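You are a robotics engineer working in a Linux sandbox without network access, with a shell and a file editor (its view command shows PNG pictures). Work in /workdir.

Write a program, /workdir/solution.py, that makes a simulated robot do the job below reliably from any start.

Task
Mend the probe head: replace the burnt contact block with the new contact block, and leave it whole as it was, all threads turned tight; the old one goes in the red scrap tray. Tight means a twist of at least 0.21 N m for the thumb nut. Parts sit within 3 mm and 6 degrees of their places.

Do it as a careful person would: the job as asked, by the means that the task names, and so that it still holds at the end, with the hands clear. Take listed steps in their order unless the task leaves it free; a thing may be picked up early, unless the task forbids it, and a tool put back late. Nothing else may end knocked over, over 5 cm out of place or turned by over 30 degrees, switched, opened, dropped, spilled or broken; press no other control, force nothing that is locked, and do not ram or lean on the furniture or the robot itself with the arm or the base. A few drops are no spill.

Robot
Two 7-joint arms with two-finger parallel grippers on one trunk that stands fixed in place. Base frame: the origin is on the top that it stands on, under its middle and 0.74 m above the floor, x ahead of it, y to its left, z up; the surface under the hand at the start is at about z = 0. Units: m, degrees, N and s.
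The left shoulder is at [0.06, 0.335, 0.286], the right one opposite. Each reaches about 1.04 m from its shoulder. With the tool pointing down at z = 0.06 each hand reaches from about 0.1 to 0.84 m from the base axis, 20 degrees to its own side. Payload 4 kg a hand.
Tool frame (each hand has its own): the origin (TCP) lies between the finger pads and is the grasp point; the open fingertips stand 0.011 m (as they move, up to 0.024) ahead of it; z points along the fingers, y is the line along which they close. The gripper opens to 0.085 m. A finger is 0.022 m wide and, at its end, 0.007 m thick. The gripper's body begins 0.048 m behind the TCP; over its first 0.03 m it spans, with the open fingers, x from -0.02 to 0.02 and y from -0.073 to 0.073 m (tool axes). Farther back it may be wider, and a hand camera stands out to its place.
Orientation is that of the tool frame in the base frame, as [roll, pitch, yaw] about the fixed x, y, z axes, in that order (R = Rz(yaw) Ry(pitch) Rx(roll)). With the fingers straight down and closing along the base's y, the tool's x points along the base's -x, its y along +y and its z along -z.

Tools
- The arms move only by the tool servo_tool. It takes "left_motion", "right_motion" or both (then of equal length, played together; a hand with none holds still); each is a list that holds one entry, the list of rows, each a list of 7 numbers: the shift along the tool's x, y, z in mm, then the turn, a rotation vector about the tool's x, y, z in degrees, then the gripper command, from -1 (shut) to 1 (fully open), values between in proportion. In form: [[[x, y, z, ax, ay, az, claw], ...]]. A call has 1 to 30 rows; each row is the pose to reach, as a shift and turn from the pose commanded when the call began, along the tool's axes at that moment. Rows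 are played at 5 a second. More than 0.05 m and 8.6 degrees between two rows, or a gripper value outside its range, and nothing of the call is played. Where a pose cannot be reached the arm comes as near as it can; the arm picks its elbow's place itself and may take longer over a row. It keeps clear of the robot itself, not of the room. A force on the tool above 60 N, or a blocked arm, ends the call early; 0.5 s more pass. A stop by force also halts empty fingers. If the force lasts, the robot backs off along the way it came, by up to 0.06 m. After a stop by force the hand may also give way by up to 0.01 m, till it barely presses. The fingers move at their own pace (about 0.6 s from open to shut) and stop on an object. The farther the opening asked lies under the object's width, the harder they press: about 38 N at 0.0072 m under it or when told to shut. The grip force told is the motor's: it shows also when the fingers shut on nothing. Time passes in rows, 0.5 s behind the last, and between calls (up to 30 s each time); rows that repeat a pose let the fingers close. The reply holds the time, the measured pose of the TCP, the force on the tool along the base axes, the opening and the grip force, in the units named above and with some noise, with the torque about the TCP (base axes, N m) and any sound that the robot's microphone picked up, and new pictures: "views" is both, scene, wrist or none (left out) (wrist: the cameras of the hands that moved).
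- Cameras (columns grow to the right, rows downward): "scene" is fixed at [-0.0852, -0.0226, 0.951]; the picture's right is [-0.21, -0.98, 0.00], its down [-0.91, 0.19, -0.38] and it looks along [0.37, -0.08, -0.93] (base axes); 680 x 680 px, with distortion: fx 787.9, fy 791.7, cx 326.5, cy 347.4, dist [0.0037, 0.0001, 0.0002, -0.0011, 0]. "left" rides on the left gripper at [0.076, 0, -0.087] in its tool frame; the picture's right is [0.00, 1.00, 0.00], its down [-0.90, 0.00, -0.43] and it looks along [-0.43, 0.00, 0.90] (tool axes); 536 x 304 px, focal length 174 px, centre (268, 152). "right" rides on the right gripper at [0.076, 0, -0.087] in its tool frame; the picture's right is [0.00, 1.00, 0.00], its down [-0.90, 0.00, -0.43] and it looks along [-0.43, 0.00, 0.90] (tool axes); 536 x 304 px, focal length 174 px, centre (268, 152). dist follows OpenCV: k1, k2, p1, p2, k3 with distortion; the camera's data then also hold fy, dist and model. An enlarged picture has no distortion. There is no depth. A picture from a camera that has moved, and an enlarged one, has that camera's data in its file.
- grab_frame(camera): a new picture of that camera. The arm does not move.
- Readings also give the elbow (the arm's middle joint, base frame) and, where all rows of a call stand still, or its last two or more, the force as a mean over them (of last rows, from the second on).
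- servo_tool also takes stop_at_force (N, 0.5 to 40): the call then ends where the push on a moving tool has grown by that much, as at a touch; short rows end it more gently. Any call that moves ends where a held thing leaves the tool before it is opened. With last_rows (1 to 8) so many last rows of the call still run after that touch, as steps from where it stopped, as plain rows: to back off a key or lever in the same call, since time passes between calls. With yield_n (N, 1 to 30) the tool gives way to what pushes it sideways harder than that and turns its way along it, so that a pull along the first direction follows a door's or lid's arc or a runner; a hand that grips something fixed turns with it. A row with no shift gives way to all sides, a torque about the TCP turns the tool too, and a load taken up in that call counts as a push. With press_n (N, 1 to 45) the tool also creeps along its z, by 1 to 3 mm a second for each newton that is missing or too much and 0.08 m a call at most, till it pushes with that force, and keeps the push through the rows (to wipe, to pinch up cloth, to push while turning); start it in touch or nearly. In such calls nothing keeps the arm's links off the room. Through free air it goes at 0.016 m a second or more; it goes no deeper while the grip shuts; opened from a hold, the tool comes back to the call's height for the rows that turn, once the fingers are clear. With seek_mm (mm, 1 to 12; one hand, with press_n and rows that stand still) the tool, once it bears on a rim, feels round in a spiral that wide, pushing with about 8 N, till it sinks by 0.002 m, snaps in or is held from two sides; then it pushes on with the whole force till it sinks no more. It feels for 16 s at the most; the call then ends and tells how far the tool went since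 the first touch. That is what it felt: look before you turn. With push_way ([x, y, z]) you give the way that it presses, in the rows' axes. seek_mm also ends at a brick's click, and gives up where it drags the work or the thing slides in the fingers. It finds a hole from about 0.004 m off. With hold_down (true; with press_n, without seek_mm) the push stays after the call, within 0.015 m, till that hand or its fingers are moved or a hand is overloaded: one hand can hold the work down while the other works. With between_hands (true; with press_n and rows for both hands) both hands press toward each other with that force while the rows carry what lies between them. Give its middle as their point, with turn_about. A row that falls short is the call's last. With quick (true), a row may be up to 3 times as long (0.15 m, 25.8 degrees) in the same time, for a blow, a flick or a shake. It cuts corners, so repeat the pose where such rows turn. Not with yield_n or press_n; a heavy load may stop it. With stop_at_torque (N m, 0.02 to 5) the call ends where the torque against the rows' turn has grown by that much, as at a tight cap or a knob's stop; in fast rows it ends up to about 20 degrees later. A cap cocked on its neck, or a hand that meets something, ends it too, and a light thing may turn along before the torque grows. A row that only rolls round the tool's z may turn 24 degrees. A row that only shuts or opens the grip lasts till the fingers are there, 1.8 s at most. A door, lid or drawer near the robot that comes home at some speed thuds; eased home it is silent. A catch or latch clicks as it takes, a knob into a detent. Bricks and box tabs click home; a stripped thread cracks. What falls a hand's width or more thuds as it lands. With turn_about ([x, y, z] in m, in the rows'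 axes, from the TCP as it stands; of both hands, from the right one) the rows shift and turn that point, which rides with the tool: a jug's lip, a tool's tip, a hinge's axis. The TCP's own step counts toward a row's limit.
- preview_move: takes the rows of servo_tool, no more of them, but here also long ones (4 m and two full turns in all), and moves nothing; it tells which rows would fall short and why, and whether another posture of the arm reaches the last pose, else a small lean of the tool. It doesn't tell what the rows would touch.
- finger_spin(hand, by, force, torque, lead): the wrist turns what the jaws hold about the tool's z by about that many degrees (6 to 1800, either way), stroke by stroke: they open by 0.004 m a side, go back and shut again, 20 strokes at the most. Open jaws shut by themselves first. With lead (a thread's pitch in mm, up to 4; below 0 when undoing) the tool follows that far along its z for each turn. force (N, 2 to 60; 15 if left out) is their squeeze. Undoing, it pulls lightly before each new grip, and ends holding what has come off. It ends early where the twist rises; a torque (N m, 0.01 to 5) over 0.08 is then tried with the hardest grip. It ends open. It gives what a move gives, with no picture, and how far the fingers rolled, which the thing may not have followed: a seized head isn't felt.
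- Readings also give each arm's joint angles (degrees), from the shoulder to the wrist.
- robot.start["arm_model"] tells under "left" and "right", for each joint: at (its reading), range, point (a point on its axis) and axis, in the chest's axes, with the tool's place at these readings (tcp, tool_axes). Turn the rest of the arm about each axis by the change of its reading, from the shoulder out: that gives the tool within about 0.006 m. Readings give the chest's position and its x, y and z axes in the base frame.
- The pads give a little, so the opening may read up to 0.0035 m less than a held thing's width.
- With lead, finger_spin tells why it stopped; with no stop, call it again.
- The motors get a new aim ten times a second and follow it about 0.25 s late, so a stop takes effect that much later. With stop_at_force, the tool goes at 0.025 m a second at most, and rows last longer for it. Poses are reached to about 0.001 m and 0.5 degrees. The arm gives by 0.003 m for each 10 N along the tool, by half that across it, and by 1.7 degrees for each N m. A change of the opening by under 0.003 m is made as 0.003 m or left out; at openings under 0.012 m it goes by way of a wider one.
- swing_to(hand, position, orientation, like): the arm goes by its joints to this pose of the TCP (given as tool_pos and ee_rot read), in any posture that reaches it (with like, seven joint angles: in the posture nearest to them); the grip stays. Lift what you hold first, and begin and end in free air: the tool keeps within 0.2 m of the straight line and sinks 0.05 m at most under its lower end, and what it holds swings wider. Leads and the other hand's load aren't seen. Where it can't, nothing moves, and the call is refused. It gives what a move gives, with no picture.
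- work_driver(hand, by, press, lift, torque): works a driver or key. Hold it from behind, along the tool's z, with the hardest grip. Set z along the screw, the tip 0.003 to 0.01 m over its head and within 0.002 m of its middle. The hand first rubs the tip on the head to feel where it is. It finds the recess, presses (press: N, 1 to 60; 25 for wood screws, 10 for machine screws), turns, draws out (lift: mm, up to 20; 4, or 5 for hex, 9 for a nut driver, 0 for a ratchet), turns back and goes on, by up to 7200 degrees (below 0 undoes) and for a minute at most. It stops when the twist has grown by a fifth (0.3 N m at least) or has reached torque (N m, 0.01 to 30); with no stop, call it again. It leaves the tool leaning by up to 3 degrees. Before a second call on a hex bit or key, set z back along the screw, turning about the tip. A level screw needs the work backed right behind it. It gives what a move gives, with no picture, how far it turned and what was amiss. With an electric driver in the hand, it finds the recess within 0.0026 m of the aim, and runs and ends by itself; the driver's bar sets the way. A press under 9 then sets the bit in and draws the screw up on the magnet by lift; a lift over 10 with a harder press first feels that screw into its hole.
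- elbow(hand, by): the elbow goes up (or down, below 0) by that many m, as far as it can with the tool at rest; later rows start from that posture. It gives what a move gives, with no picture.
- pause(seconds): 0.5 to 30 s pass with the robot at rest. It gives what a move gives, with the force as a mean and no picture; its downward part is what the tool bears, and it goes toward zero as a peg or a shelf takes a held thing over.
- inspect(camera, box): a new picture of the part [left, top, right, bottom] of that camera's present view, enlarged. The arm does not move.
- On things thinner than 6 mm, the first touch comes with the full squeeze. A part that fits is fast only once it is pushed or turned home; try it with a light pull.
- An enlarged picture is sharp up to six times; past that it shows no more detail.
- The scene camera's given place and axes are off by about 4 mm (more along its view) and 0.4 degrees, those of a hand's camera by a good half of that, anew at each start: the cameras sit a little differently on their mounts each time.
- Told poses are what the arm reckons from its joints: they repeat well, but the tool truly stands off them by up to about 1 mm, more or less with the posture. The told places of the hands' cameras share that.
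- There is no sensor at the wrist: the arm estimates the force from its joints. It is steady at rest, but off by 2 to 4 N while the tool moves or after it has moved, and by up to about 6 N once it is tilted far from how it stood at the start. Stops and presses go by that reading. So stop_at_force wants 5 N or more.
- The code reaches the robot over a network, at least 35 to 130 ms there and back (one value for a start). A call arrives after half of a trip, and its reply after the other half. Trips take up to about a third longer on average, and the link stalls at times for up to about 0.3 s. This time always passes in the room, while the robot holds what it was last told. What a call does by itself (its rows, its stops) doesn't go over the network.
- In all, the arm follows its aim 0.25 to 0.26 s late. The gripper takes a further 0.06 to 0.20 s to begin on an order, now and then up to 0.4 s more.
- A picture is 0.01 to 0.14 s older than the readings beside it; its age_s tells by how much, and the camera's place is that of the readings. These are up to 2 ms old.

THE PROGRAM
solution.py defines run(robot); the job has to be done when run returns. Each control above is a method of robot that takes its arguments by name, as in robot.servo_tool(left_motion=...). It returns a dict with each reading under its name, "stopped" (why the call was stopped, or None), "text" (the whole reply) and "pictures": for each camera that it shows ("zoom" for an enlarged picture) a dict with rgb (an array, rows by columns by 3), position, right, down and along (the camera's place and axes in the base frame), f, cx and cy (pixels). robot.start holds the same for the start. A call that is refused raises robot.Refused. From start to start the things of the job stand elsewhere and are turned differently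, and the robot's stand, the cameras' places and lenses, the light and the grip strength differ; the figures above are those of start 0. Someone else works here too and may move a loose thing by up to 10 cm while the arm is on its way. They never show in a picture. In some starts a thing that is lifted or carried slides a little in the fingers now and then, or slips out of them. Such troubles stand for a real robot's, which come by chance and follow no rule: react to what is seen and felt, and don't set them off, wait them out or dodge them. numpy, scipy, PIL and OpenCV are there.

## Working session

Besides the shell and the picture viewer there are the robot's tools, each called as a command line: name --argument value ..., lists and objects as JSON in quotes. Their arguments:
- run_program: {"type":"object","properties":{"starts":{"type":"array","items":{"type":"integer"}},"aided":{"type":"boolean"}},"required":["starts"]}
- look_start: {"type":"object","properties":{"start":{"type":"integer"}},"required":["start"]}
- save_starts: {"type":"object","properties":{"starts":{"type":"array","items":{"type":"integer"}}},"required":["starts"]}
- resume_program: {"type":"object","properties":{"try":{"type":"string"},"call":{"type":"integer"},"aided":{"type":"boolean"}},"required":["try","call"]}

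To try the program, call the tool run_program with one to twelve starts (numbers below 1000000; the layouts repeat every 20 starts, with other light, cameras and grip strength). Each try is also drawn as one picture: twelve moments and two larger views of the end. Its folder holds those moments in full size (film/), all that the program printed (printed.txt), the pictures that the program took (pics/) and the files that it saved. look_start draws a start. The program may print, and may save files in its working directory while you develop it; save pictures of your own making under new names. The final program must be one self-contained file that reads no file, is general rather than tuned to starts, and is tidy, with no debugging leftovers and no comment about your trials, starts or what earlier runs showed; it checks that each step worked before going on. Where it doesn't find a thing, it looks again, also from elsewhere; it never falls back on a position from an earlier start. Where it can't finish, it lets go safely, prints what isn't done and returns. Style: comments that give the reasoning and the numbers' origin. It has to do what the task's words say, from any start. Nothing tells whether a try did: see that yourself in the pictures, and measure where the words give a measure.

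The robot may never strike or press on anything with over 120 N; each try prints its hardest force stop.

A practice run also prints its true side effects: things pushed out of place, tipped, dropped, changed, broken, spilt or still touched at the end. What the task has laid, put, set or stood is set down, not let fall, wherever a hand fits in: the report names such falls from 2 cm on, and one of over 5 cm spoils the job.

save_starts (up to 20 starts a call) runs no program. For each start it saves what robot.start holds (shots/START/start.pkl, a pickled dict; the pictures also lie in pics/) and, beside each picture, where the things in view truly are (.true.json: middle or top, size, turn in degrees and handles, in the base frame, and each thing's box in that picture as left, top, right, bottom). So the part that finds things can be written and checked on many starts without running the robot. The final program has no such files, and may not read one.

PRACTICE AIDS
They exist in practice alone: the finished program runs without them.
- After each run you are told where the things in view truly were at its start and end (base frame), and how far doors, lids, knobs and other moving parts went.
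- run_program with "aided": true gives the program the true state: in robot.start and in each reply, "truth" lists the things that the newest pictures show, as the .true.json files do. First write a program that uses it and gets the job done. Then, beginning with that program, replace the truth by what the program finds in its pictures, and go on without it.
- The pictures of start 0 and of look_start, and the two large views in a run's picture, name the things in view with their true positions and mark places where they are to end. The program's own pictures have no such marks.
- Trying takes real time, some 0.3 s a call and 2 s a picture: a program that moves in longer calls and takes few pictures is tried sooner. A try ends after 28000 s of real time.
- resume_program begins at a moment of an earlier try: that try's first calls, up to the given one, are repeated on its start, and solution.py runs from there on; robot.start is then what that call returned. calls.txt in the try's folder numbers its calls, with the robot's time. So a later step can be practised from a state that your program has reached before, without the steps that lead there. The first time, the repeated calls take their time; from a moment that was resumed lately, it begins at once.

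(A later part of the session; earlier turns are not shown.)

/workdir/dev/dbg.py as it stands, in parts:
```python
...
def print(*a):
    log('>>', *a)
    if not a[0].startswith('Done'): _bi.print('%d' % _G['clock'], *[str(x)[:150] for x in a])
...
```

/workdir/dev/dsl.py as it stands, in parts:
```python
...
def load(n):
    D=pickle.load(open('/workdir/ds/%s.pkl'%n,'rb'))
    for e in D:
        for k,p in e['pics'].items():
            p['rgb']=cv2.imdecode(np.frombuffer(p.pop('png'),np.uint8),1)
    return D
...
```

```bash
cd /workdir && sed -n 470,860p dev/p2.py
```

```text
    def let_go(self, part):
        part.pose, part.fell = self.hand.pose @ self.grasp.hold, False
        self.grasp = None
        self.hand.jaws(self.hand.gap + 0.012)
        self.hand.rise(0.1)

    def set_down(self, part, T):
        """From above T, set the held part on what is there; it may have slid by 0.015 m."""
        self.hand.play([shifted(T, 0.018 * UP)], 0.005, stop_at_force=TOUCH)
        if self.touch_down(part, T) > 0.015:
            raise Trouble(f"something lies where the {part.name} was to go")
        self.let_go(part)

    def lay_down(self, part):
        """Lay the held part on the nearest roomy patch of bare mat, as upright as it goes."""
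        views, cells = (self.hand.look(), self.scene.whole()), self.bench.cells
        bare = np.any([view.shows(view.mask("mat"), cells) for view in views], axis=0)
        free = ndimage.distance_transform_edt(ndimage.binary_closing(bare)) * Bench.CELL
        tilt, boxes = self.grasp.tilt, self.obstacles(but=part)
        # A tilted hand needs more mat, and reaches best when it lies across the arm.
        need = part.shape.radius + (0.025 if self.grasp.square else 0.07)
        twists = (0, 60, -60) if self.grasp.square else (90, -90, 0)
        beyond_other = abs(norm(cells[..., :2] - self.other.shoulder[:2], axis=-1) - 0.48) - 0.17
        cost = (norm(cells[..., :2] - self.hand.pose[:2, 3], axis=-1) + 20 * (need - free).clip(0)
                + 10 * self.crowding(cells) + 3 * beyond_other.clip(0))
        for _ in range(12):
            spot = cells.reshape(-1, 3)[cost.argmin()]
            for twist in twists:
                T = self.hand.down(spot, twist, tilt)
                laid = T @ self.grasp.hold
                T = shifted(T, spot - (*laid[:2, 3], part.shape.foot(laid)))
                if self.feasible(self.carried(part, T), T, self.hand.gap + 0.012, boxes, -MM):
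                    self.travel(self.carried(part, T))
                    self.set_down(part, T)
                    return
            cost[norm(cells - spot, axis=-1) < 0.04] = np.inf
        raise Trouble(f"there is no room to lay the {part.name} down")

    def free_hand(self, part):
        """After a trouble: lay down what is still held, or note about where it fell."""
        for _ in range(3):
            if self.holding():
                self.grasp = self.grasp._replace(width=self.hand.gap)
                try:
                    self.lift(part)
                    self.lay_down(part)
                except Trouble as trouble:
                    print(f"  {trouble}")
        if self.holding():  # no better place was found: straight down, by touch
            self.hand.play([shifted(self.hand.aim, -self.hand.aim[2, 3] * UP)], 0.003,
                           stop_at_force=TOUCH)
            self.let_go(part)
        if self.grasp is not None:
            part.pose, part.fell = level((*self.hand.pose[:2, 3], 0.02)), True
            self.grasp = None
        if self.hand.claw == -1:
            self.hand.jaws(self.hand.gap + 0.012)
        self.hand.rise(0.1)


# ---------------------------------------------------------------- the job

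NUT_GRASP = Grasp(pose((0, 0, 0.018), (180, 0, 0)), 0.027, 0, True)  # pads on the whole disc
LEAD = MM / 360     # the studs' thread: 1 mm a turn


class Job(Handler):
    def __init__(self, robot):
        super().__init__(robot)

        def strain(arm):  # an arm works best about 0.48 m out; the head counts most
            return max([abs(norm(part.pose[:2, 3] - arm.shoulder[:2]) - 0.48) + extra
                        for part, extra in ((self.plate, 0.08), (self.new, 0), (self.tray, 0))
                        if part.pose is not None], default=0)

        self.other, self.hand = sorted((self.hand, self.other), key=strain)
        self.main = self.other

    def steps(self):
        first, second = self.nuts
        return [("find the probe head", self.find_head),
                ("find the new block", lambda: self.find(self.new)),
                ("take off the first thumb nut", lambda: self.lay_aside(first)),
                ("take off the second thumb nut", lambda: self.lay_aside(second)),
                ("take off the clamp plate", lambda: self.lay_aside(self.plate)),
                ("put the burnt block in the tray", self.scrap),
                ("fit the new block", lambda: self.mount(self.new)),
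                ("fit the clamp plate", lambda: self.mount(self.plate)),
                ("screw on the first thumb nut", lambda: self.mount(first)),
                ("screw on the second thumb nut", lambda: self.mount(second)),
                ("turn both nuts tight", self.tighten),
                ("check the result", self.check)]

    def use_main(self):
        if self.hand is not self.main:
            self.change_hands()

    # -------- the head

    def find_head(self):
        """The head is the blue plate with two nuts on it, at the studs' distance and height."""
        for arm in (self.hand, self.other):
            arm.rise(0.42)  # they may start just above the leaflet
        self.use_main()
        for guess in self.guesses(self.plate):
            guess = level((*guess[:2, 3], NUT_HOME), bearing(guess[:, 0]))
            a, b = (self.identify(nut, guess @ pose((x, 0, 0)))
                    for nut, x in zip(self.nuts, (-STUD, STUD)))
            if a is not None and b is not None and abs(apart(a, b) - 2 * STUD) < 0.006:
                self.place_head(level((a + b)[:3, 3] * [0.5, 0.5, 0], bearing((b - a)[:, 3])))
                self.calibrate()
                return
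        raise Trouble("the probe head is nowhere to be seen")

    def place_head(self, head):
        self.head = head
        homes = [(-STUD, NUT_HOME), (STUD, NUT_HOME), (0, PLATE_HOME), (0, BLOCK_HOME)]
        for part, (x, z) in zip(self.parts, homes):
            part.pose = part.home = head @ pose((x, 0, z))
        self.new.home = self.burnt.home

    def calibrate(self):
        """Tell the head's place from the camera's mounting error, which turns with the wrist."""
        seen = []
        for x, z, twist in ((0, 0.2, 0), (0, 0.11, 120), (STUD, 0.1, 60), (-STUD, 0.1, 20),
                            (STUD, 0.1, -20), (-STUD, 0.1, -60), (0, 0.11, -120)):
            self.travel(self.hand.down(apply(self.head, (x, 0, z)), twist) @ pose((-0.015, 0, 0)))
            for nut in self.nuts:
                sighting = self.close_up(nut, nut.home, 0.02)
                agreement, T = fit([sighting], [nut.home, nut.home @ level((0, 0, 0), 15)],
                                   (10, 10, 10, 0.1, 0.1, 30))
                if agreement > 0.75:  # the middle of its top face is what a view fixes best
                    top = (0, 0, NUT.half[2])
                    seen.append((sighting.view.pose, apply(inv(self.head) @ nut.home, top),
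                                 apply(inv(sighting.view.pose) @ T, top)))
        if len(seen) < 6:
            raise Trouble("the nuts do not show clearly enough to measure the head")

        def head(x):
            return self.head @ level((x[0] * MM, x[1] * MM, 0), x[2])

        def misfit(x):  # a view tells the direction about three times as well as the distance
            rows = []
            for camera, point, found in seen:
                due = apply(inv(camera @ nudge(x[3:])) @ head(x), point)
                rows += [*(due[:2] - found[:2] * due[2] / found[2]), 0.3 * (due[2] - found[2])]
            return np.array(rows) / MM

        x = solve(misfit, (10, 10, 10, 3, 3, 3, 0.4, 0.4, 0.4), (5, 1.5, 0.5))
        if np.median(abs(misfit(x))) > 0.5:
            raise Trouble("the views of the head do not agree")
        self.hand.camera.error = nudge(x[3:])
        self.place_head(head(x))

    def stud_under(self, nut):
        """The home of the stud that the nut sits on, if it does."""
        for home in (twin.home for twin in self.nuts):
            if norm((nut.pose - home)[:2, 3]) < 0.003 and tilt_of(nut.pose) < 12:
                return home
        return None

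    # -------- the threads

    def grip_nut(self, nut, twist):
        """Wind the open hand back, see how high the nut stands on its stud, and grip it."""
        def at_nut():
            return self.hand.down(np.r_[nut.home[:2, 3], nut.pose[2, 3] + 0.018], twist)

        self.hand.jaws(0.04)
        if apart(self.hand.pose, at_nut()) > 0.015:
            self.travel(shifted(at_nut(), 0.03 * UP))
        else:
            self.hand.go(at_nut())
        rough = level((*nut.home[:2, 3], nut.pose[2, 3]))
        nut.pose, _ = self.measure(nut, rough, (0.5, 0.5, 5, 0.3, 0.3, 30))
        self.close_on(nut, at_nut(), NUT_GRASP.width)

    def turn_nut(self, nut, by, **stops):
        """Turn the gripped nut about its stud, following the thread; above 0 undoes it."""
        start = inv(nut.home) @ self.hand.aim
        angles = np.linspace(0, by, int(np.ceil(abs(by) / 8.3)) + 1)[1:]
        return self.hand.play([nut.home @ level((0, 0, a * LEAD), a) @ start for a in angles],
                              **stops)

    def comes_away(self):
        """Try a pull of 3 mm: on a nut that holds, the arm gives instead, with 10 N."""
        before, aim = self.hand.pose[2, 3], self.hand.aim
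        self.hand.play([shifted(aim, 0.003 * UP)], 0.0015)
        if self.hand.pose[2, 3] - before > 0.002 and self.hand.lift > -4:
            return True
        self.hand.play([aim])
        return False

    def unscrew(self, nut):
        for _ in range(18):  # the thread is 6.5 turns long: ten strokes
            self.grip_nut(nut, -STROKE / 2)
            self.turn_nut(nut, STROKE)
            if nut.pose[2, 3] > NUT_ON_TIP - 0.003 and self.comes_away():
                self.grasp = NUT_GRASP
                return
        raise Trouble(f"the {nut.name} does not come off")

    def screw_on(self, nut):
        """Start the held nut on its thread, and run it down till the last turn or so."""
        for _ in range(3):
            self.seat(nut, 0.004, 0.0025, STROKE / 2)
            self.turn_nut(nut, -STROKE, stop_at_torque=0.4)
            self.check_hold(nut)
            if not self.comes_away():
                break
            self.lift(nut)
        else:
            raise Trouble(f"the {nut.name} does not take the thread")
        nut.pose, self.grasp = self.hand.pose @ self.grasp.hold, None
        for _ in range(12):
            self.grip_nut(nut, STROKE / 2)
            self.turn_nut(nut, -STROKE, stop_at_torque=0.4)
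            if nut.pose[2, 3] - STROKE * LEAD < NUT_HOME + 0.0013:
                self.free_hand(nut)
                return
        raise Trouble(f"the {nut.name} does not run down")

    def try_twist(self, nut):
        """Turn the nut on in short steps, for a stroke at most; True if it was tight already.

        At about 0.5 N m, over twice the twist asked, the nut's corners force the jaws
        apart.  That shows surely in the opening, whereas the told torque wanders by 0.1.
        """
        self.grip_nut(nut, STROKE / 2)
        gaps, torques = [self.hand.gap], [self.hand.torque]
        for _ in range(STROKE // 8):
            self.turn_nut(nut, -8)
            gaps.append(self.hand.gap)
            torques.append(self.hand.torque)
            if gaps[-1] - min(gaps) > 0.001 and np.ptp(torques) > 0.3:
                break
        self.free_hand(nut)
        return len(gaps) <= 9  # the jaws meet a corner within 60 degrees

    def tighten(self):
        """Tighten the nuts by turns, since each eases the other, till neither goes on."""
        firm = 0
        for nut in self.nuts[::-1] * 10:
            try:
                firm = firm + 1 if self.try_twist(nut) else 0
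            except Trouble as trouble:
                print(f"  {trouble}")
                self.free_hand(nut)
                firm = 0
            if firm == 2:
                return
        raise Trouble("the nuts do not come tight")

    # -------- moving the parts

    def seat(self, part, lead_in, tolerance, twist=0):
        """Lower the held part onto its place, which it meets lead_in before it is home.

        The part is measured in the fingers on the way down, as it may have slid.  If
        it bears on a rim all the same, a millimetre to each side is tried.
        """
        home = part.home if part.shape is not NUT else level((*part.home[:2, 3], NUT_ON_TIP))

        def tool(aside=(0, 0)):
            alike = [home @ level((*aside, 0), yaw) @ inv(self.grasp.hold)
                     for yaw in range(0, 360, part.shape.period)]
            return min(alike, key=lambda T: abs(self.hand.twist(T) - twist))

        def measure_hold():
            T, _ = self.measure(part, self.hand.pose @ self.grasp.hold, (3, 3, 6, 5, 5, 10))
            self.grasp = self.grasp._replace(hold=inv(self.hand.pose) @ T)

        self.travel(self.carried(part, tool()))
        measure_hold()
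        for aside in MM * np.array([(0, 0), (0, 0), (1, 0), (-1, 0), (0, 1), (0, -1)]):
            self.hand.go(shifted(tool(aside), (lead_in + 0.008) * UP), step=0.01)
            measure_hold()
            self.hand.go(shifted(tool(aside), (lead_in + 0.004) * UP))
            if self.touch_down(part, tool(aside)) < tolerance:
                return
        raise Trouble(f"the {part.name} does not go home")

    def move(self, part, arrived, deliver, any_hand=True):
        """Look, pick and deliver until the part is seen to have arrived."""
        self.use_main()
        self.missed = []
        for _ in range(12):
            try:
                self.hand.jaws(WIDE)
                self.locate(part)
                if arrived():
                    return
                if part.shape is NUT and self.stud_under(part) is part.home:
                    self.unscrew(part)
                else:
                    self.pick(part)
                self.lift(part)
                if self.grasp.square and (any_hand or self.hand is self.main):
                    deliver()
                else:
                    self.lay_down(part)
                    self.use_main()
            except Trouble as trouble:
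                print(f"  {trouble}")
                self.free_hand(part)
                if isinstance(trouble, OutOfReach):
                    self.change_hands()
        raise Trouble(f"twelve attempts at the {part.name} have failed")

    def find(self, part):
        self.move(part, lambda: True, None)

    def in_tray(self, part):
        return self.tray.pose is not None and (
            abs(inv(self.tray.pose) @ part.pose)[:3, 3] < (0.062, 0.047, 0.018)).all()

    def lay_aside(self, part):
        def arrived():
            return tilt_of(part.pose) < 1 and part.shape.foot(part.pose) < MM

        self.move(part, arrived, lambda: self.lay_down(part))

    def scrap(self):
        block, tray = self.burnt, self.tray

        def place():
            boxes, gap = self.obstacles(but=block), self.grasp.width + 0.012
            for x, y, twist in product((0, 0.025, -0.025), (0, 0.012, -0.012), (0, 45, -45, 90)):
                spot = np.r_[apply(tray.pose, (x, y, 0))[:2], 0.004]  # the tray's floor
                T = self.hand.down(spot, twist)
                T = shifted(T, (spot[2] - block.shape.foot(T @ self.grasp.hold)) * UP)
                if self.feasible(self.carried(block, T), T, gap, boxes, 0.005):
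                    return T
            raise OutOfReach(f"the {self.hand.side} hand cannot reach into the tray")

        def deliver():
            for _ in range(3):
                T = place()
                self.travel(self.carried(block, T))
                if self.still_there(tray):
                    return self.set_down(block, T)
                self.locate(tray)
            raise Trouble("the tray does not stay in its place")

        self.find(tray)
        self.move(block, lambda: self.in_tray(block) and not block.fell, deliver)

    def mount(self, part):
        def arrived():  # within half of the 3 mm and 6 degrees allowed; nuts are not tight yet
            off = inv(part.home) @ part.pose
            askew = 0 if part.shape is NUT else abs(wrap(bearing(off[:, 0]), 180))
            return (norm(off[:2, 3]) < 0.002 and abs(off[2, 3]) < 0.0028
                    and max(tilt_of(off), askew) < 4)

        def deliver():
            if part.shape is NUT:
                return self.screw_on(part)
            # The plate meets the block's pins 21 mm up, the block its guides 4 mm up.
            self.seat(part, *((0.021, 0.005) if part is self.plate else (0.005, 0.0022)))
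            return self.let_go(part)

        self.move(part, arrived, deliver, any_hand=False)

    def check(self):
        """Tight nuts stand as low as at first only if block and plate lie home under them."""
        for nut in self.nuts:
            self.find(nut)
            if apart(nut.pose, nut.home) > 0.002:
                raise Trouble(f"the {nut.name} is not home")
        self.scrap()

    def withdraw(self):
        if not self.holding():
            self.hand.jaws(max(self.hand.gap, 0.04))
        self.hand.rise(0.15)


def run(robot):
    job, steps = None, [("look at the bench", None)]
    try:
        job = Job(robot)
        steps = job.steps()
        while steps:
            steps[0][1]()
            print(f"Done: {steps.pop(0)[0]}")
    except (Trouble, robot.Refused) as trouble:
        print(f"Stopped: {trouble}.  Not done: {'; '.join(name for name, _ in steps)}.")
    if job is not None:
        job.withdraw()
```

```bash
cd /workdir && cat dev/dbg.py dev/mk.sh dev/ed.py dev/fl.py; cat dev/t8.py
```

```text
# ================================================================ DEV ONLY
import time as _time, traceback as _tb, pickle as _pk, builtins as _bi
np.set_printoptions(precision=1, suppress=True, linewidth=200)
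_LOG = open('log.txt', 'w'); _G = dict(clock=0, truth=None, t0=_time.time(), n=0, job=None); _IMS = []; _FITS = []
def log(*a):
    _LOG.write('%6.1f ' % _G['clock'] + ' '.join(('%.4g' % x) if isinstance(x, float) else str(x) for x in a) + '\n'); _LOG.flush()
def print(*a):
    log('>>', *a)
    if not a[0].startswith('Done'): _bi.print('%d' % _G['clock'], *[str(x)[:150] for x in a])
class _Robot:
    def __init__(s, r): s._r = r; s.start = r.start; s.Refused = r.Refused
    def __getattr__(s, k):
        def f(**kw):
            r = getattr(s._r, k)(**kw); _G['n'] += 1
            _G['clock'] = r.get('clock', _G['clock'])
            if _G['job'] and 'left_finger_force' in r: _G['F'] = r[_G['job'].hand.side + '_finger_force']
            if r.get('pictures'): _G['truth'] = r.get('truth')
            if k == 'preview_move' and 'every row' not in r['text']: log('preview', len(list(kw.values())[0][0]), r['text'][:330])
            if k in ('servo_tool', 'elbow'):
                e = [l[:200] for l in r['text'].split('\n') if not l.startswith(('left_', 'right_', 'chest', 'clock')) and 'joints allow' not in l]
                if e or k == 'elbow': log(k, e, [r[x + '_joint angles'][2] for x in ('left', 'right')])
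            return r
        return f
_NAMES = {NUT: 'thumb nut', PLATE: 'clamp plate', NEW_BLOCK: 'new contact block', BURNT_BLOCK: 'burnt contact block', TRAY: 'red scrap tray'}
def _P(T): return '%s y%.1f t%.1f' % (T[:3, 3] / MM, bearing(T[:, 0]), tilt_of(T))
def _draw(s, T, label):
    im = s.view.rgb.copy(); im[s.view.hidden] = im[s.view.hidden] // 2 + np.uint8([30, 0, 30])
    cv2.drawContours(im, cv2.findContours(np.uint8(s.patch), cv2.RETR_LIST, 1)[0], -1, (0, 255, 255))
    for S in s.shape.solids: cv2.polylines(im, [cv2.convexHull(np.int32(s.view.project(apply(T, S)) * 16))], True, (255, 0, 255), 1, cv2.LINE_AA, 4)
    im = cv2.resize(im, (322, 182), interpolation=cv2.INTER_AREA)
    cv2.putText(im, label, (3, 14), 0, 0.45, (0, 0, 0), 3); cv2.putText(im, label, (3, 14), 0, 0.45, (255, 255, 255), 1)
    _IMS.append(im)
_fit = fit
def fit(S, starts, spread):
    q, T = _fit(S, starts, spread); sh = S[0].shape; o = ''
    ts = [t for t in _G['truth'] or [] if t['name'] == _NAMES[sh] and 'centre' in t]; t = None
    if ts:
        t = min(ts, key=lambda t: norm(t['centre'] - T[:3, 3]))
        o = 'ERR %s y%.1f t%d' % ((T[:3, 3] - t['centre']) / MM, wrap(bearing(T[:, 0]) - t['yaw'], sh.period), t['tilt'])
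    log('fit%d' % len(S), _NAMES[sh][:9], '%.2f' % q, _P(T), o)
    if spread[0] > 0.6 or q < 0.7:
        for s in S: _draw(s, T, '%d fit%d %.2f' % (_G['clock'], len(S), q))
        if spread[3] > 0.2: _FITS.append(dict(clock=_G['clock'], name=_NAMES[sh], q=q, T=T, start=starts[0], truth=t, tool=_G['job'].hand.pose, gap=_G['job'].hand.gap, cast=_G['job'].hand.camera.cast,
            views=[dict(png=cv2.imencode('.png', s.view.rgb)[1].tobytes(), pose=s.view.pose, focal=s.view.focal, centre=s.view.centre, hidden=np.packbits(s.view.hidden), rough=s.rough, slack=s.slack) for s in S]))
    return q, T
_si = Sighting.__init__
def _si2(s, view, shape, rough, slack): _si(s, view, shape, rough, slack); s.rough = rough; s.slack = slack; _G['sighting'] = s
Sighting.__init__ = _si2
def _hook(cls, name, after):
    old = getattr(cls, name)
    def new(s, *a, **k):
        r = old(s, *a, **k); after(s, r, *a); return r
    setattr(cls, name, new)
_hook(Job, '__init__', lambda s, r, *a: (_G.update(job=s), log('main', s.main.side)))
_hook(Job, 'calibrate', lambda s, r: log('CAL', _P(s.head), s.hand.camera.error[:3, 3] / MM, turn_of(s.hand.camera.error)))
_hook(Job, 'change_hands', lambda s, r: log('parked', s.other.side, _P(s.other.pose), s.other.joints))
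_hook(Job, 'plan_pick', lambda s, r, p: log('PICK', p.name, 'w', r[0].width, 'tilt', r[0].tilt, 'sq', r[0].square, _P(r[2]), 'twist %d' % s.hand.twist(r[2]), 'gap', r[3], 'hold', _P(r[0].hold)))
_hook(Job, 'close_on', lambda s, r, p, T, w: log('closed', s.hand.gap, 'F', _G['F'], (s.hand.pose - T)[:3, 3] / MM, 'fz', s.hand.lift))
_hook(Job, 'touch_down', lambda s, r, p, T: log('TOUCH', p.name, (s.hand.pose - T)[:3, 3] / MM, 'fz', s.hand.lift, 'hold', _P(s.grasp.hold)))
_hook(Job, 'comes_away', lambda s, r: log('pull', r, s.hand.pose[2, 3] / MM, s.hand.lift))
_hook(Job, 'still_there', lambda s, r, p: (log('still', p.name, r), _draw(_G['sighting'], p.pose, '%d still %s' % (_G['clock'], r))))
_TW = []
_hook(Job, 'turn_nut', lambda s, r, n, by: _TW.append('%d/%d' % (round(s.hand.gap * 1e4), round(s.hand.torque * 100))) if abs(by) < 30 else log('stroke', by, s.hand.gap, 'mz', s.hand.torque, 'fz', s.hand.lift, 'q3', s.hand.joints[2]))
_hook(Job, 'try_twist', lambda s, r, n: (log('TWIST', n.name[:5], r, *_TW), _TW.clear()))
#INJECT
_run = run
def run(robot):
    try: _run(_Robot(robot))
    except Exception: _bi.print(_tb.format_exc()[-900:]); log(_tb.format_exc())
    _bi.print('clock %d calls %d real %d' % (_G['clock'], _G['n'], _time.time() - _G['t0']))
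    _pk.dump(_FITS[:70], open('fits.pkl', 'wb'))
    for k in range(0, min(len(_IMS), 216), 36):
        ims = _IMS[k:k + 36]; ims += [ims[0] * 0] * (-len(ims) % 6)
        cv2.imwrite('sheet%d.jpg' % (k // 36), np.vstack([np.hstack(ims[i:i + 6]) for i in range(0, len(ims), 6)])[..., ::-1])
#!/bin/bash
# mk.sh [final|inject-file]
cd /workdir/dev
if [ "$1" = final ]; then cat p1.py p2.py > ../solution.py
elif [ -n "$1" ]; then (cat p1.py p2.py; sed "/^#INJECT/r $1" dbg.py) > ../solution.py
else cat p1.py p2.py dbg.py > ../solution.py; fi
python -m py_compile ../solution.py && wc -l ../solution.py
def sub(f,*pairs):
    s=open('/workdir/dev/'+f).read()
    for a,b in zip(pairs[::2],pairs[1::2]):
        assert s.count(a)==1,(s.count(a),a)
        s=s.replace(a,b)
    open('/workdir/dev/'+f,'w').write(s)
import glob,pickle,types
from p1 import *
from dsl import sheet
np.set_printoptions(precision=2,suppress=True,linewidth=200)
SH={'thumb nut':NUT,'clamp plate':PLATE,'new contact block':NEW_BLOCK,'burnt contact block':BURNT_BLOCK,'red scrap tray':TRAY}
def fits(pat,name,multi):
    for f in sorted(glob.glob('/workdir/runs/%s/fits.pkl'%pat)):
        seen=set()
        for e in pickle.load(open(f,'rb')):
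            if e['name']==name and (len(e['views'])>1)==multi and e['clock'] not in seen and e['truth']:
                seen.add(e['clock']); e['run']=f.split('/')[-2]; yield e
def views(e):
    out=[]
    for v in e['views']:
        P=v['pose']; rgb=cv2.imdecode(np.frombuffer(v['png'],np.uint8),1)
        V=View(dict(rgb=rgb,right=P[:3,0],down=P[:3,1],along=P[:3,2],position=P[:3,3],f=v['focal'][0],fy=v['focal'][1],cx=v['centre'][0]+.5,cy=v['centre'][1]+.5),types.SimpleNamespace(error=np.eye(4),cast=e['cast']))
        V.hidden=np.unpackbits(v['hidden'])[:rgb.shape[0]*rgb.shape[1]].reshape(rgb.shape[:2])>0; out.append(V)
    return out
def sight(e,shape=None): return [Sighting(V,shape or SH[e['name']],v['rough'],v['slack']) for V,v in zip(views(e),e['views'])]
def draw(s,T,k=3,half=(110,100)):
    c=np.int32(s.view.project(T[:3,3])); o=np.clip(c-half,0,s.view.size-2*np.array(half))
    im=cv2.resize(s.view.rgb[o[1]:o[1]+2*half[1],o[0]:o[0]+2*half[0]],None,fx=k,fy=k,interpolation=cv2.INTER_CUBIC)
    f=lambda p:(p-o+.5)*k-.5
    eye=(inv(T)@s.view.pose)[2,3]
    for S in s.shape.solids+[r for r,side in s.shape.rims if (eye-r[0,2])*side>0]: cv2.polylines(im,[cv2.convexHull(np.int32(f(s.view.project(apply(T,S)))*16))],True,(255,0,255),1,cv2.LINE_AA,4)
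    for p,m in zip(s.edges,s.misfit(T,True)): cv2.circle(im,tuple(map(int,np.round(f(p)))),1,(0,255,0) if abs(m)<.4 else (255,0,0),-1)
    return im
from fl import *
import sys
def rounded(l,w,r,z):
    a=np.radians(np.arange(0,91,22.5)); q=np.c_[l/2-r+r*np.cos(a),w/2-r+r*np.sin(a),[z]*5]*MM
    return np.vstack([q*[i,j,1] for i in (1,-1) for j in (1,-1)])
def plate(p): return Shape('blue',[[rect(p[0],p[1],2.5),rect(p[0],p[1],-2.5),rect(p[0]-1,p[1]-1,3),rect(p[0]-1,p[1]-1,-3)]],[(r,1) for z in (3,-3) for r in (rect(p[2],p[3],z),ring(p[4],z,48),ring(p[4],z,-48))]+[(rect(p[5],p[6],3),1)])
def tray(p): return Shape('red',[[rounded(p[0],p[1],p[2],15),rounded(p[3],p[4],p[2],-15)]],[(rounded(p[5],p[6],p[7],15),1)])
def block(p): return Shape('cream',[[rect(p[0],p[1],-16.5),rect(p[0],p[1],p[2])],[rect(p[3],p[4],-10),rect(p[3],p[4],10),rect(p[5],p[6],p[7])]],[(rect(p[0],p[1],p[2]),1),(rect(p[3],p[4],-4.5),1),(rect(p[3],p[4],10),1),(rect(p[5],p[6],p[7]),1)])
for name,mk,p0,zs in (('clamp plate',plate,[128,40,37,17,7,127.5,39.5],(3,39)),('red scrap tray',tray,[140,110,12,128,98,133,103,9],(15,)),('new contact block',block,[48,28,-4.5,36,16,33,13,11.5],(16.5,22.5,41))):
    P=[]
    for e in list(fits('01[89]*',name,True))[:16]:
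        t=e['truth']
        if t['tilt']: continue
        T=level([*t['centre'][:2],min(zs,key=lambda z:abs(z-t['centre'][2]/MM))*MM],t['yaw']); S=sight(e)
        def f(x):
            sh=mk(p0+x[6:]); r=[]
            for s,y in zip(S,(x[:3],x[3:6])): s.shape=sh; r.append(s.misfit(T@level([y[0]*MM,y[1]*MM,0],y[2]),True))
            return np.hstack(r)
        x=solve(f,[10]*6+[1]*len(p0),(1.5,0.7,0.3)); P.append([*(p0+x[6:]),np.mean(abs(f(x))<.4)])
    print(name,len(P),np.median(P,0),np.std(P,0))
```

View /workdir/start0/pics/000_scene.png

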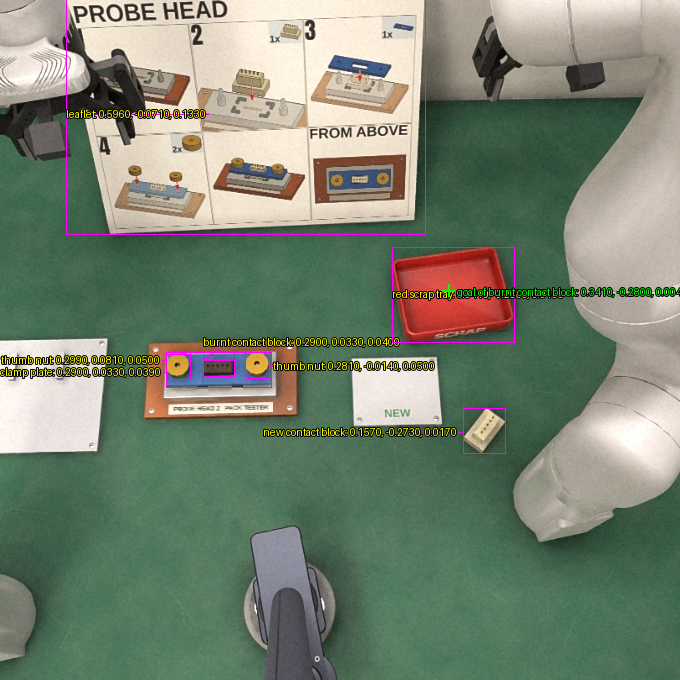

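```bash
cd /workdir && grep -v "^.*fit[12] " runs/019_start0/log.txt | grep -v "stroke\|closed\|pull" | tail -30 | cut -c1-330; echo ------; grep -v "^.*fit[12] " runs/019_start17/log.txt | grep -v "stroke\|closed\|pull" | tail -40 | cut -c1-300
```

```text
  73.0 servo_tool ["left hand out of reach, approached as far as the arm can: row 1 (row 1: the arm would meet the robot's body; short by 0.006 m and 8.0 degrees)"] [32.8, 32.4]
  73.7 servo_tool ["left hand out of reach, approached as far as the arm can: row 1 (row 1: the arm would meet the robot's body; short by 0.008 m and 8.0 degrees)"] [32.8, 32.4]
  73.7 >>   the left hand fell short
  73.7 preview 12 left hand would fall short: row 12 (row 12: the arm would meet the other arm; short by 0.054 m and 0.0 degrees; no clear posture reaches the last pose from here; it does with the tool turned by [-24.0, 18.0, 0.0] degrees about the base axes)
  73.7 preview 6 left hand would fall short: row 6 (row 6: the arm would meet the robot's body; short by 0.074 m and 0.0 degrees; no clear posture reaches the last pose from here)
  73.7 preview 10 left hand would fall short: row 10 (row 10: the arm would meet the other arm; short by 0.078 m and 0.0 degrees; no clear posture reaches the last pose from here; it does with the tool turned by [-15.0, -1.0, 0.0] degrees about the base axes)
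  73.7 preview 8 left hand would fall short: row 1, 2, 3, 4, 5, 6, 7, 8 (row 1: the arm would meet the robot's body; short by 0.006 m and 8.0 degrees; no clear posture reaches the last pose from here; it does with the tool turned by [-14.0, 26.0, 0.0] degrees about the base axes)
  74.8 servo_tool ["left hand out of reach, approached as far as the arm can: row 1 (row 1: the arm would meet the robot's body; short by 0.006 m and 8.0 degrees)"] [32.8, 32.4]
  75.6 servo_tool ["left hand out of reach, approached as far as the arm can: row 1 (row 1: the arm would meet the robot's body; short by 0.008 m and 8.0 degrees)"] [32.8, 32.4]
  75.6 >>   the left hand fell short
  75.6 >> Stopped: twelve attempts at the new block have failed.  Not done: find the new block; take off the first thumb nut; take off the second thumb nut; take off the clamp plate; put the burnt block in the tray; fit the new block; fit the clamp plate; screw on the first thumb nut; screw on the second thumb nut; turn both nut
  76.4 servo_tool ['left hand out of reach, approached as far as the arm can: row 1 (row 1: the arm would meet the other arm; short by 0.004 m and 0.0 degrees)'] [33.2, 32.4]
  77.2 servo_tool ['left hand out of reach, approached as far as the arm can: row 1 (row 1: the arm would meet the other arm; short by 0.004 m and 0.0 degrees)'] [33.2, 32.5]
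  77.2 Traceback (most recent call last):
  File "solution.py", line 1375, in run
    try: _run(_Robot(robot))
         ~~~~^^^^^^^^^^^^^^^
  File "solution.py", line 1305, in run
    job.withdraw()
    ~~~~~~~~~~~~^^
  File "solution.py", line 1291, in withdraw
    self.hand.rise(0.15)
    ~~~~~~~~~~~~~~^^^^^^
  File "solution.py", line 592, in rise
    self.go(shifted(self.aim, (z - self.aim[2, 3]) * UP))
    ~~~~~~~^^^^^^^^^^^^^^^^^^^^^^^^^^^^^^^^^^^^^^^^^^^^^^
  File "solution.py", line 588, in go
    raise Trouble(f"the {self.side} hand fell short")
<run_path>.Trouble: the left hand fell short

------
  54.3 CAL [365.2 -50.8   0. ] y169.7 t0.0 [-2.  -2.2  1.3] [ 0.1 -0.1  0.1]
  54.3 >> Done: find the probe head
  60.8 >> Done: find the new block
  73.8 elbow ['left hand out of reach, approached as far as the arm can: row 1'] [18.7, -25.2]
  86.6 elbow ['left hand out of reach, approached as far as the arm can: row 1'] [-12.8, -25.2]
 268.4 servo_tool ["stopped in row 12 (left hand): the force on the tool changed by as much as was asked; the commanded pose now lies on the row's line, as far along as the tool got"] [19.5, -25.1]
 268.4 TOUCH first thumb nut [ 0.1 -0.2 -0.3] fz 2.6 hold [ 0.  0. 18.] y0.0 t180.0
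 275.6 >> Done: take off the first thumb nut
 469.4 servo_tool ["stopped in row 12 (left hand): the force on the tool changed by as much as was asked; the commanded pose now lies on the row's line, as far along as the tool got"] [21.7, -25.0]
 469.4 TOUCH second thumb nut [-0.2  0.2  0.5] fz 2.7 hold [ 0.  0. 18.] y0.0 t180.0
 476.4 >> Done: take off the second thumb nut
 481.7 elbow ['left hand out of reach, approached as far as the arm can: row 1'] [22.5, -24.9]
 483.7 PICK clamp plate w 0.04 tilt 0 sq True [366.1 -51.2  59.1] y-10.3 t180.0 twist 41 gap 0.058 hold [ 0.  -0.  19.8] y-0.0 t180.0
 488.0 still clamp plate True
 502.9 servo_tool ["stopped in row 13 (left hand): the force on the tool changed by as much as was asked; the commanded pose now lies on the row's line, as far along as the tool got"] [15.2, -24.9]
 502.9 TOUCH clamp plate [-0.5  0.3  0.2] fz 5.4 hold [ 0.  -0.  19.8] y-0.0 t180.0
 510.6 >> Done: take off the clamp plate
 532.1 PICK burnt block w 0.016 tilt 0 sq True [366.1 -50.9  63.9] y-10.2 t180.0 twist 41 gap 0.034 hold [ 0.   0.  22.5] y180.0 t180.0
 538.0 still burnt block True
 547.5 still scrap tray True
 553.3 servo_tool ["stopped in row 12 (left hand): the force on the tool changed by as much as was asked; the commanded pose now lies on the row's line, as far along as the tool got"] [20.0, -24.9]
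 553.3 TOUCH burnt block [0.6 0.6 1.4] fz 1.9 hold [ 0.   0.  22.5] y180.0 t180.0
 560.3 >> Done: put the burnt block in the tray
 566.8 PICK new block w 0.016 tilt 0 sq True [ 570.3 -108.5   45.1] y28.0 t180.0 twist 69 gap 0.034 hold [ 0.  -0.  22.5] y-0.0 t180.0
 574.7 elbow ['left hand out of reach, approached as far as the arm can: row 1'] [23.4, -24.9]
 574.7 still new block False
 574.7 >>   the new block has been moved
 582.0 PICK new block w 0.016 tilt 15 sq False [ 601.8 -111.5   47.1] y28.6 t165.0 twist 68 gap 0.034 hold [-7.   0.  22.3] y-0.0 t165.0
 590.3 elbow ['left hand out of reach, approached as far as the arm can: row 1'] [23.8, -24.9]
 590.3 still new block True
 605.4 servo_tool ["stopped in row 12 (left hand): the force on the tool changed by as much as was asked; the commanded pose now lies on the row's line, as far along as the tool got"] [27.6, -24.9]
 605.4 TOUCH new block [ 0.3 -0.4  0.8] fz 1.1 hold [-7.   0.  22.3] y-0.0 t165.0
 614.8 PICK new block w 0.016 tilt 0 sq True [635.  -20.3  39. ] y58.2 t180.0 twist 89 gap 0.034 hold [ 0.   0.  22.5] y180.0 t180.0
 621.9 still new block True
 637.3 servo_tool ["stopped in row 7 (left hand): the force on the tool changed by as much as was asked; the commanded pose now lies on the row's line, as far along as the tool got"] [4.8, -24.8]
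 637.3 TOUCH new block [-0.1  0.1  1.7] fz 3.7 hold [-0.1  0.1 21.2] y-179.8 t178.5
 645.1 >> Done: fit the new block
 652.0 >>   the left hand cannot get at the clamp plate
 657.1 servo_tool ['left hand out of reach, approached as far as the arm can: row 9 (row 9: joint 6 at its end (1 is at the shoulder); short by 0.027 m and 2.0 degrees)'] [9.1, -23.8]
 660.9 >> Stopped: the left hand fell short.  Not done: fit the clamp plate; screw on the first thumb nut; screw on the second thumb nut; turn both nuts tight; check the result.
```

```bash
cd /workdir && grep -h "preview" runs/019_start*/log.txt | cut -c1-400 | head -20; python - <<'E'
import pickle,numpy as np
s=pickle.load(open('shots/0/start.pkl','rb'))
print({k:(v if k not in('pictures','text','arm_model') else '') for k,v in s.items()}.keys())
print(s['arm_model']['left'])
E
```

```text
  48.2 preview 9 left hand would fall short: row 9 (row 9: the arm would meet the other arm; short by 0.054 m and 0.0 degrees; no clear posture reaches the last pose from here; it does with the tool turned by [-24.0, 18.0, 0.0] degrees about the base axes)
  48.2 preview 11 left hand would fall short: row 11 (row 11: the arm would meet the robot's body; short by 0.074 m and 0.0 degrees; no clear posture reaches the last pose from here)
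  48.2 preview 8 left hand would fall short: row 7, 8 (row 7: the arm would meet the other arm; short by 0.006 m and 2.0 degrees; no clear posture reaches the last pose from here; it does with the tool turned by [-15.0, -1.0, 0.0] degrees about the base axes)
  48.2 preview 10 left hand would fall short: row 8, 9, 10 (row 8: the arm would meet the robot's body; short by 0.023 m and 25.0 degrees; no clear posture reaches the last pose from here; it does with the tool turned by [-14.0, 27.0, 0.0] degrees about the base axes)
  54.4 preview 12 left hand would fall short: row 12 (row 12: the arm would meet the other arm; short by 0.054 m and 0.0 degrees; no clear posture reaches the last pose from here; it does with the tool turned by [-24.0, 18.0, 0.0] degrees about the base axes)
  54.4 preview 6 left hand would fall short: row 6 (row 6: the arm would meet the robot's body; short by 0.074 m and 0.0 degrees; no clear posture reaches the last pose from here)
  54.4 preview 10 left hand would fall short: row 9, 10 (row 9: the arm would meet the other arm; short by 0.006 m and 3.0 degrees; no clear posture reaches the last pose from here; it does with the tool turned by [-15.0, -1.0, 0.0] degrees about the base axes)
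  54.4 preview 8 left hand would fall short: row 2, 3, 4, 5, 6, 7, 8 (row 2: the arm would meet the robot's body; short by 0.006 m and 8.0 degrees; no clear posture reaches the last pose from here; it does with the tool turned by [-14.0, 27.0, 0.0] degrees about the base axes)
  56.5 preview 12 left hand would fall short: row 12 (row 12: the arm would meet the other arm; short by 0.054 m and 0.0 degrees; no clear posture reaches the last pose from here; it does with the tool turned by [-24.0, 18.0, 0.0] degrees about the base axes)
  56.5 preview 6 left hand would fall short: row 6 (row 6: the arm would meet the robot's body; short by 0.074 m and 0.0 degrees; no clear posture reaches the last pose from here)
  56.5 preview 10 left hand would fall short: row 9, 10 (row 9: the arm would meet the other arm; short by 0.006 m and 3.0 degrees; no clear posture reaches the last pose from here; it does with the tool turned by [-15.0, -1.0, 0.0] degrees about the base axes)
  56.5 preview 8 left hand would fall short: row 2, 3, 4, 5, 6, 7, 8 (row 2: the arm would meet the robot's body; short by 0.006 m and 8.0 degrees; no clear posture reaches the last pose from here; it does with the tool turned by [-14.0, 26.0, 0.0] degrees about the base axes)
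  58.6 preview 12 left hand would fall short: row 12 (row 12: the arm would meet the other arm; short by 0.054 m and 0.0 degrees; no clear posture reaches the last pose from here; it does with the tool turned by [-24.0, 18.0, 0.0] degrees about the base axes)
  58.6 preview 6 left hand would fall short: row 6 (row 6: the arm would meet the robot's body; short by 0.074 m and 0.0 degrees; no clear posture reaches the last pose from here)
  58.6 preview 10 left hand would fall short: row 10 (row 10: the arm would meet the other arm; short by 0.078 m and 0.0 degrees; no clear posture reaches the last pose from here; it does with the tool turned by [-15.0, -1.0, 0.0] degrees about the base axes)
  58.6 preview 8 left hand would fall short: row 1, 2, 3, 4, 5, 6, 7, 8 (row 1: the arm would meet the robot's body; short by 0.006 m and 8.0 degrees; no clear posture reaches the last pose from here; it does with the tool turned by [-14.0, 26.0, 0.0] degrees about the base axes)
  60.5 preview 12 left hand would fall short: row 12 (row 12: the arm would meet the other arm; short by 0.054 m and 0.0 degrees; no clear posture reaches the last pose from here; it does with the tool turned by [-24.0, 18.0, 0.0] degrees about the base axes)
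  60.5 preview 6 left hand would fall short: row 6 (row 6: the arm would meet the robot's body; short by 0.074 m and 0.0 degrees; no clear posture reaches the last pose from here)
  60.5 preview 10 left hand would fall short: row 10 (row 10: the arm would meet the other arm; short by 0.078 m and 0.0 degrees; no clear posture reaches the last pose from here; it does with the tool turned by [-15.0, -1.0, 0.0] degrees about the base axes)
  60.5 preview 8 left hand would fall short: row 1, 2, 3, 4, 5, 6, 7, 8 (row 1: the arm would meet the robot's body; short by 0.006 m and 8.0 degrees; no clear posture reaches the last pose from here; it does with the tool turned by [-14.0, 26.0, 0.0] degrees about the base axes)
dict_keys(['stopped', 'text', 'clock', 'left_tool_pos', 'left_ee_rot', 'left_contact_force', 'left_moment', 'left_finger_gap', 'left_finger_force', 'left_joint angles', 'left_elbow', 'right_tool_pos', 'right_ee_rot', 'right_contact_force', 'right_moment', 'right_finger_gap', 'right_finger_force', 'right_joint angles', 'right_elbow', 'chest position', 'chest axes', 'pictures', 'arm_model'])
{'at': [4.88, 22.35, -35.92, 82.21, 13.1, 79.67, 138.89], 'range': [[-175.0, 175.0], [-126.0, 126.0], [-175.0, 175.0], [2.0, 145.0], [-175.0, 175.0], [-117.0, 117.0], [-175.0, 175.0]], 'point': [[0.06, 0.33, -0.1283], [0.0605, 0.3354, 0.0], [0.1407, 0.3349, 0.1946], [0.2165, 0.3232, 0.3906], [0.3671, 0.1836, 0.3546], [0.4455, 0.1149, 0.3355], [0.4453, 0.1148, 0.1681]], 'axis': [[0.0, 0.0, -1.0], [0.0852, 0.9964, 0.0], [0.3788, -0.0324, 0.9249], [0.6097, 0.7606, -0.2231], [0.7412, -0.6468, -0.1798], [0.6575, 0.7535, 0.0], [-0.0004, 0.0003, -1.0]], 'slides': [False, False, False, False, False, False, False], 'tcp': [0.4453, 0.1149, 0.026], 'tool_axes': [[-1.0, -0.0001, 0.0004], [-0.0001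, 1.0, 0.0003], [-0.0004, 0.0003, -1.0]]}
```

```bash
cd /workdir && grep -h "TOUCH new block\|TOUCH clamp" runs/01[89]_start*/log.txt | cut -c1-130 | sort -k3,4 | head -70; du -sh runs; df -h /workdir | tail -1
```

```text
 459.9 TOUCH clamp plate [0.2 0.4 0.3] fz 3.7 hold [ 0.  -0.  19.8] y-0.0 t180.0
 472.1 TOUCH clamp plate [ 0.6 -0.3  0.4] fz -2.6 hold [ 0.   0.  19.8] y180.0 t180.0
 474.7 TOUCH clamp plate [0.1 0.3 1.1] fz 1.4 hold [ 0.   0.  19.8] y180.0 t180.0
 475.5 TOUCH clamp plate [-0.3  0.4  0.2] fz 3.5 hold [ 0.  -0.  19.8] y-0.0 t180.0
 475.9 TOUCH clamp plate [0.1 0.1 0.7] fz -0.6 hold [ 0.  -0.  19.8] y-0.0 t180.0
 476.0 TOUCH clamp plate [ 0.1 -0.   1.3] fz 3.4 hold [ 0.  -0.  19.8] y-0.0 t180.0
 476.2 TOUCH clamp plate [ 0.1 -0.6  0.3] fz 2.7 hold [ 0.  -0.  19.8] y-0.0 t180.0
 480.2 TOUCH clamp plate [0.7 0.4 0.4] fz 0.9 hold [ 0.  -0.  19.8] y-0.0 t180.0
 502.9 TOUCH clamp plate [-0.5  0.3  0.2] fz 5.4 hold [ 0.  -0.  19.8] y-0.0 t180.0
 515.6 TOUCH clamp plate [0.4 0.2 0.9] fz -0.4 hold [ 0.  -0.  19.8] y-0.0 t180.0
 517.4 TOUCH clamp plate [-0.2 -0.   2.4] fz 2.6 hold [-25.    0.   19.8] y-0.0 t180.0
 544.4 TOUCH clamp plate [ 0.3  0.1 -0. ] fz 1 hold [25.   0.  19.8] y180.0 t180.0
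 577.6 TOUCH clamp plate [ 0.1 -0.4 -0.1] fz 1.9 hold [-0.9 -0.2 19.8] y-179.9 t179.4
 598.0 TOUCH clamp plate [-0.1 -0.1  1.2] fz 1.1 hold [-0.7  0.3 18.2] y179.9 t179.0
 601.6 TOUCH clamp plate [0.1 0.4 0.6] fz 1.8 hold [ 0.3 -0.5 19.4] y179.8 t179.6
 601.7 TOUCH clamp plate [0.1 0.8 0.3] fz -0.7 hold [-0.3  0.  19.1] y-0.3 t179.6
 603.2 TOUCH clamp plate [-0.2 -0.   0.8] fz 3.8 hold [-0.2 -0.1 19.7] y-179.8 t178.9
 609.4 TOUCH clamp plate [0.4 0.5 0.9] fz 4.7 hold [ 0.4  0.  19.5] y179.8 t179.4
 612.7 TOUCH clamp plate [ 0.5 -0.4  1.8] fz 0.7 hold [-0.1 -0.3 18.4] y-0.1 t178.9
 612.8 TOUCH clamp plate [-0.   0.6  2.2] fz 0.4 hold [ 0.3  0.  18.5] y-0.4 t178.4
 645.1 TOUCH clamp plate [ 0.2 -0.3  4.4] fz 2.2 hold [ 0.5 -0.4 18.3] y-179.9 t178.9
 654.7 TOUCH clamp plate [-0.1 -0.   0.9] fz 0.4 hold [-0.5 -0.1 19.4] y-0.1 t179.0
 659.3 TOUCH clamp plate [0.1 0.4 0.7] fz 3.5 hold [ 0.1 -0.2 19.9] y-179.7 t179.4
 681.5 TOUCH clamp plate [-0.4  0.2  0.2] fz 1.5 hold [-0.3 -0.1 21.1] y-0.1 t175.1
 684.3 TOUCH clamp plate [-0.2  0.4  0.3] fz 0.1 hold [ 0.5 -0.3 19.4] y0.1 t179.5
 708.9 TOUCH clamp plate [-0.2  0.1 -0.3] fz 0.5 hold [-0.5 -0.1 22. ] y-0.2 t176.2
 542.2 TOUCH new block [0.5 0.4 1.5] fz 1.9 hold [-0.2 -0.4 21.2] y-0.1 t178.5
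 557.2 TOUCH new block [0.1 0.  1.6] fz 0.8 hold [ 0.2  0.  21.1] y-0.0 t178.6
 563.7 TOUCH new block [-0.2 -0.2  1.7] fz 1 hold [-0.1  0.1 21. ] y-0.1 t179.0
 565.9 TOUCH new block [-0.  -0.1  2.6] fz 0.7 hold [ 0.2  0.1 20.1] y0.6 t178.5
 565.9 TOUCH new block [-0.  -0.2  1.7] fz 0.8 hold [ 0.1 -0.4 20.5] y0.4 t178.4
 566.7 TOUCH new block [-0.2  0.1  1.5] fz 2.5 hold [ 0.2 -0.2 20.7] y0.4 t179.0
 568.8 TOUCH new block [-0.   0.2  1.5] fz 3.1 hold [ 0.3 -0.  25.2] y-0.1 t178.9
 570.1 TOUCH new block [0.2 0.3 1.4] fz 1 hold [ 0.1 -0.2 20.8] y-0.3 t178.7
 577.1 TOUCH new block [-0.1  0.1  1.7] fz 1.6 hold [ 0.3 -0.  20.7] y179.8 t179.1
 577.2 TOUCH new block [-0.2  0.4  2. ] fz 0.9 hold [ 0.4  0.1 20.5] y0.1 t178.6
 605.4 TOUCH new block [ 0.3 -0.4  0.8] fz 1.1 hold [-7.   0.  22.3] y-0.0 t165.0
 610.3 TOUCH new block [-0.7  0.1  2.4] fz 1 hold [ 0.7  0.1 20.6] y0.5 t177.4
 610.9 TOUCH new block [0.1 0.3 1.2] fz -0.8 hold [ 0.1  0.2 21.6] y179.9 t179.0
 615.1 TOUCH new block [-0.1  0.3  0.8] fz 0.2 hold [ 0.7 -0.1 21.7] y-0.1 t179.2
 624.0 TOUCH new block [-0.   0.6  2.1] fz 0.2 hold [-0.   0.1 20.6] y0.5 t178.5
 637.3 TOUCH new block [-0.1  0.1  1.7] fz 3.7 hold [-0.1  0.1 21.2] y-179.8 t178.5
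730M	runs
/dev/vda        252G  2.3G   79G   3% /
```

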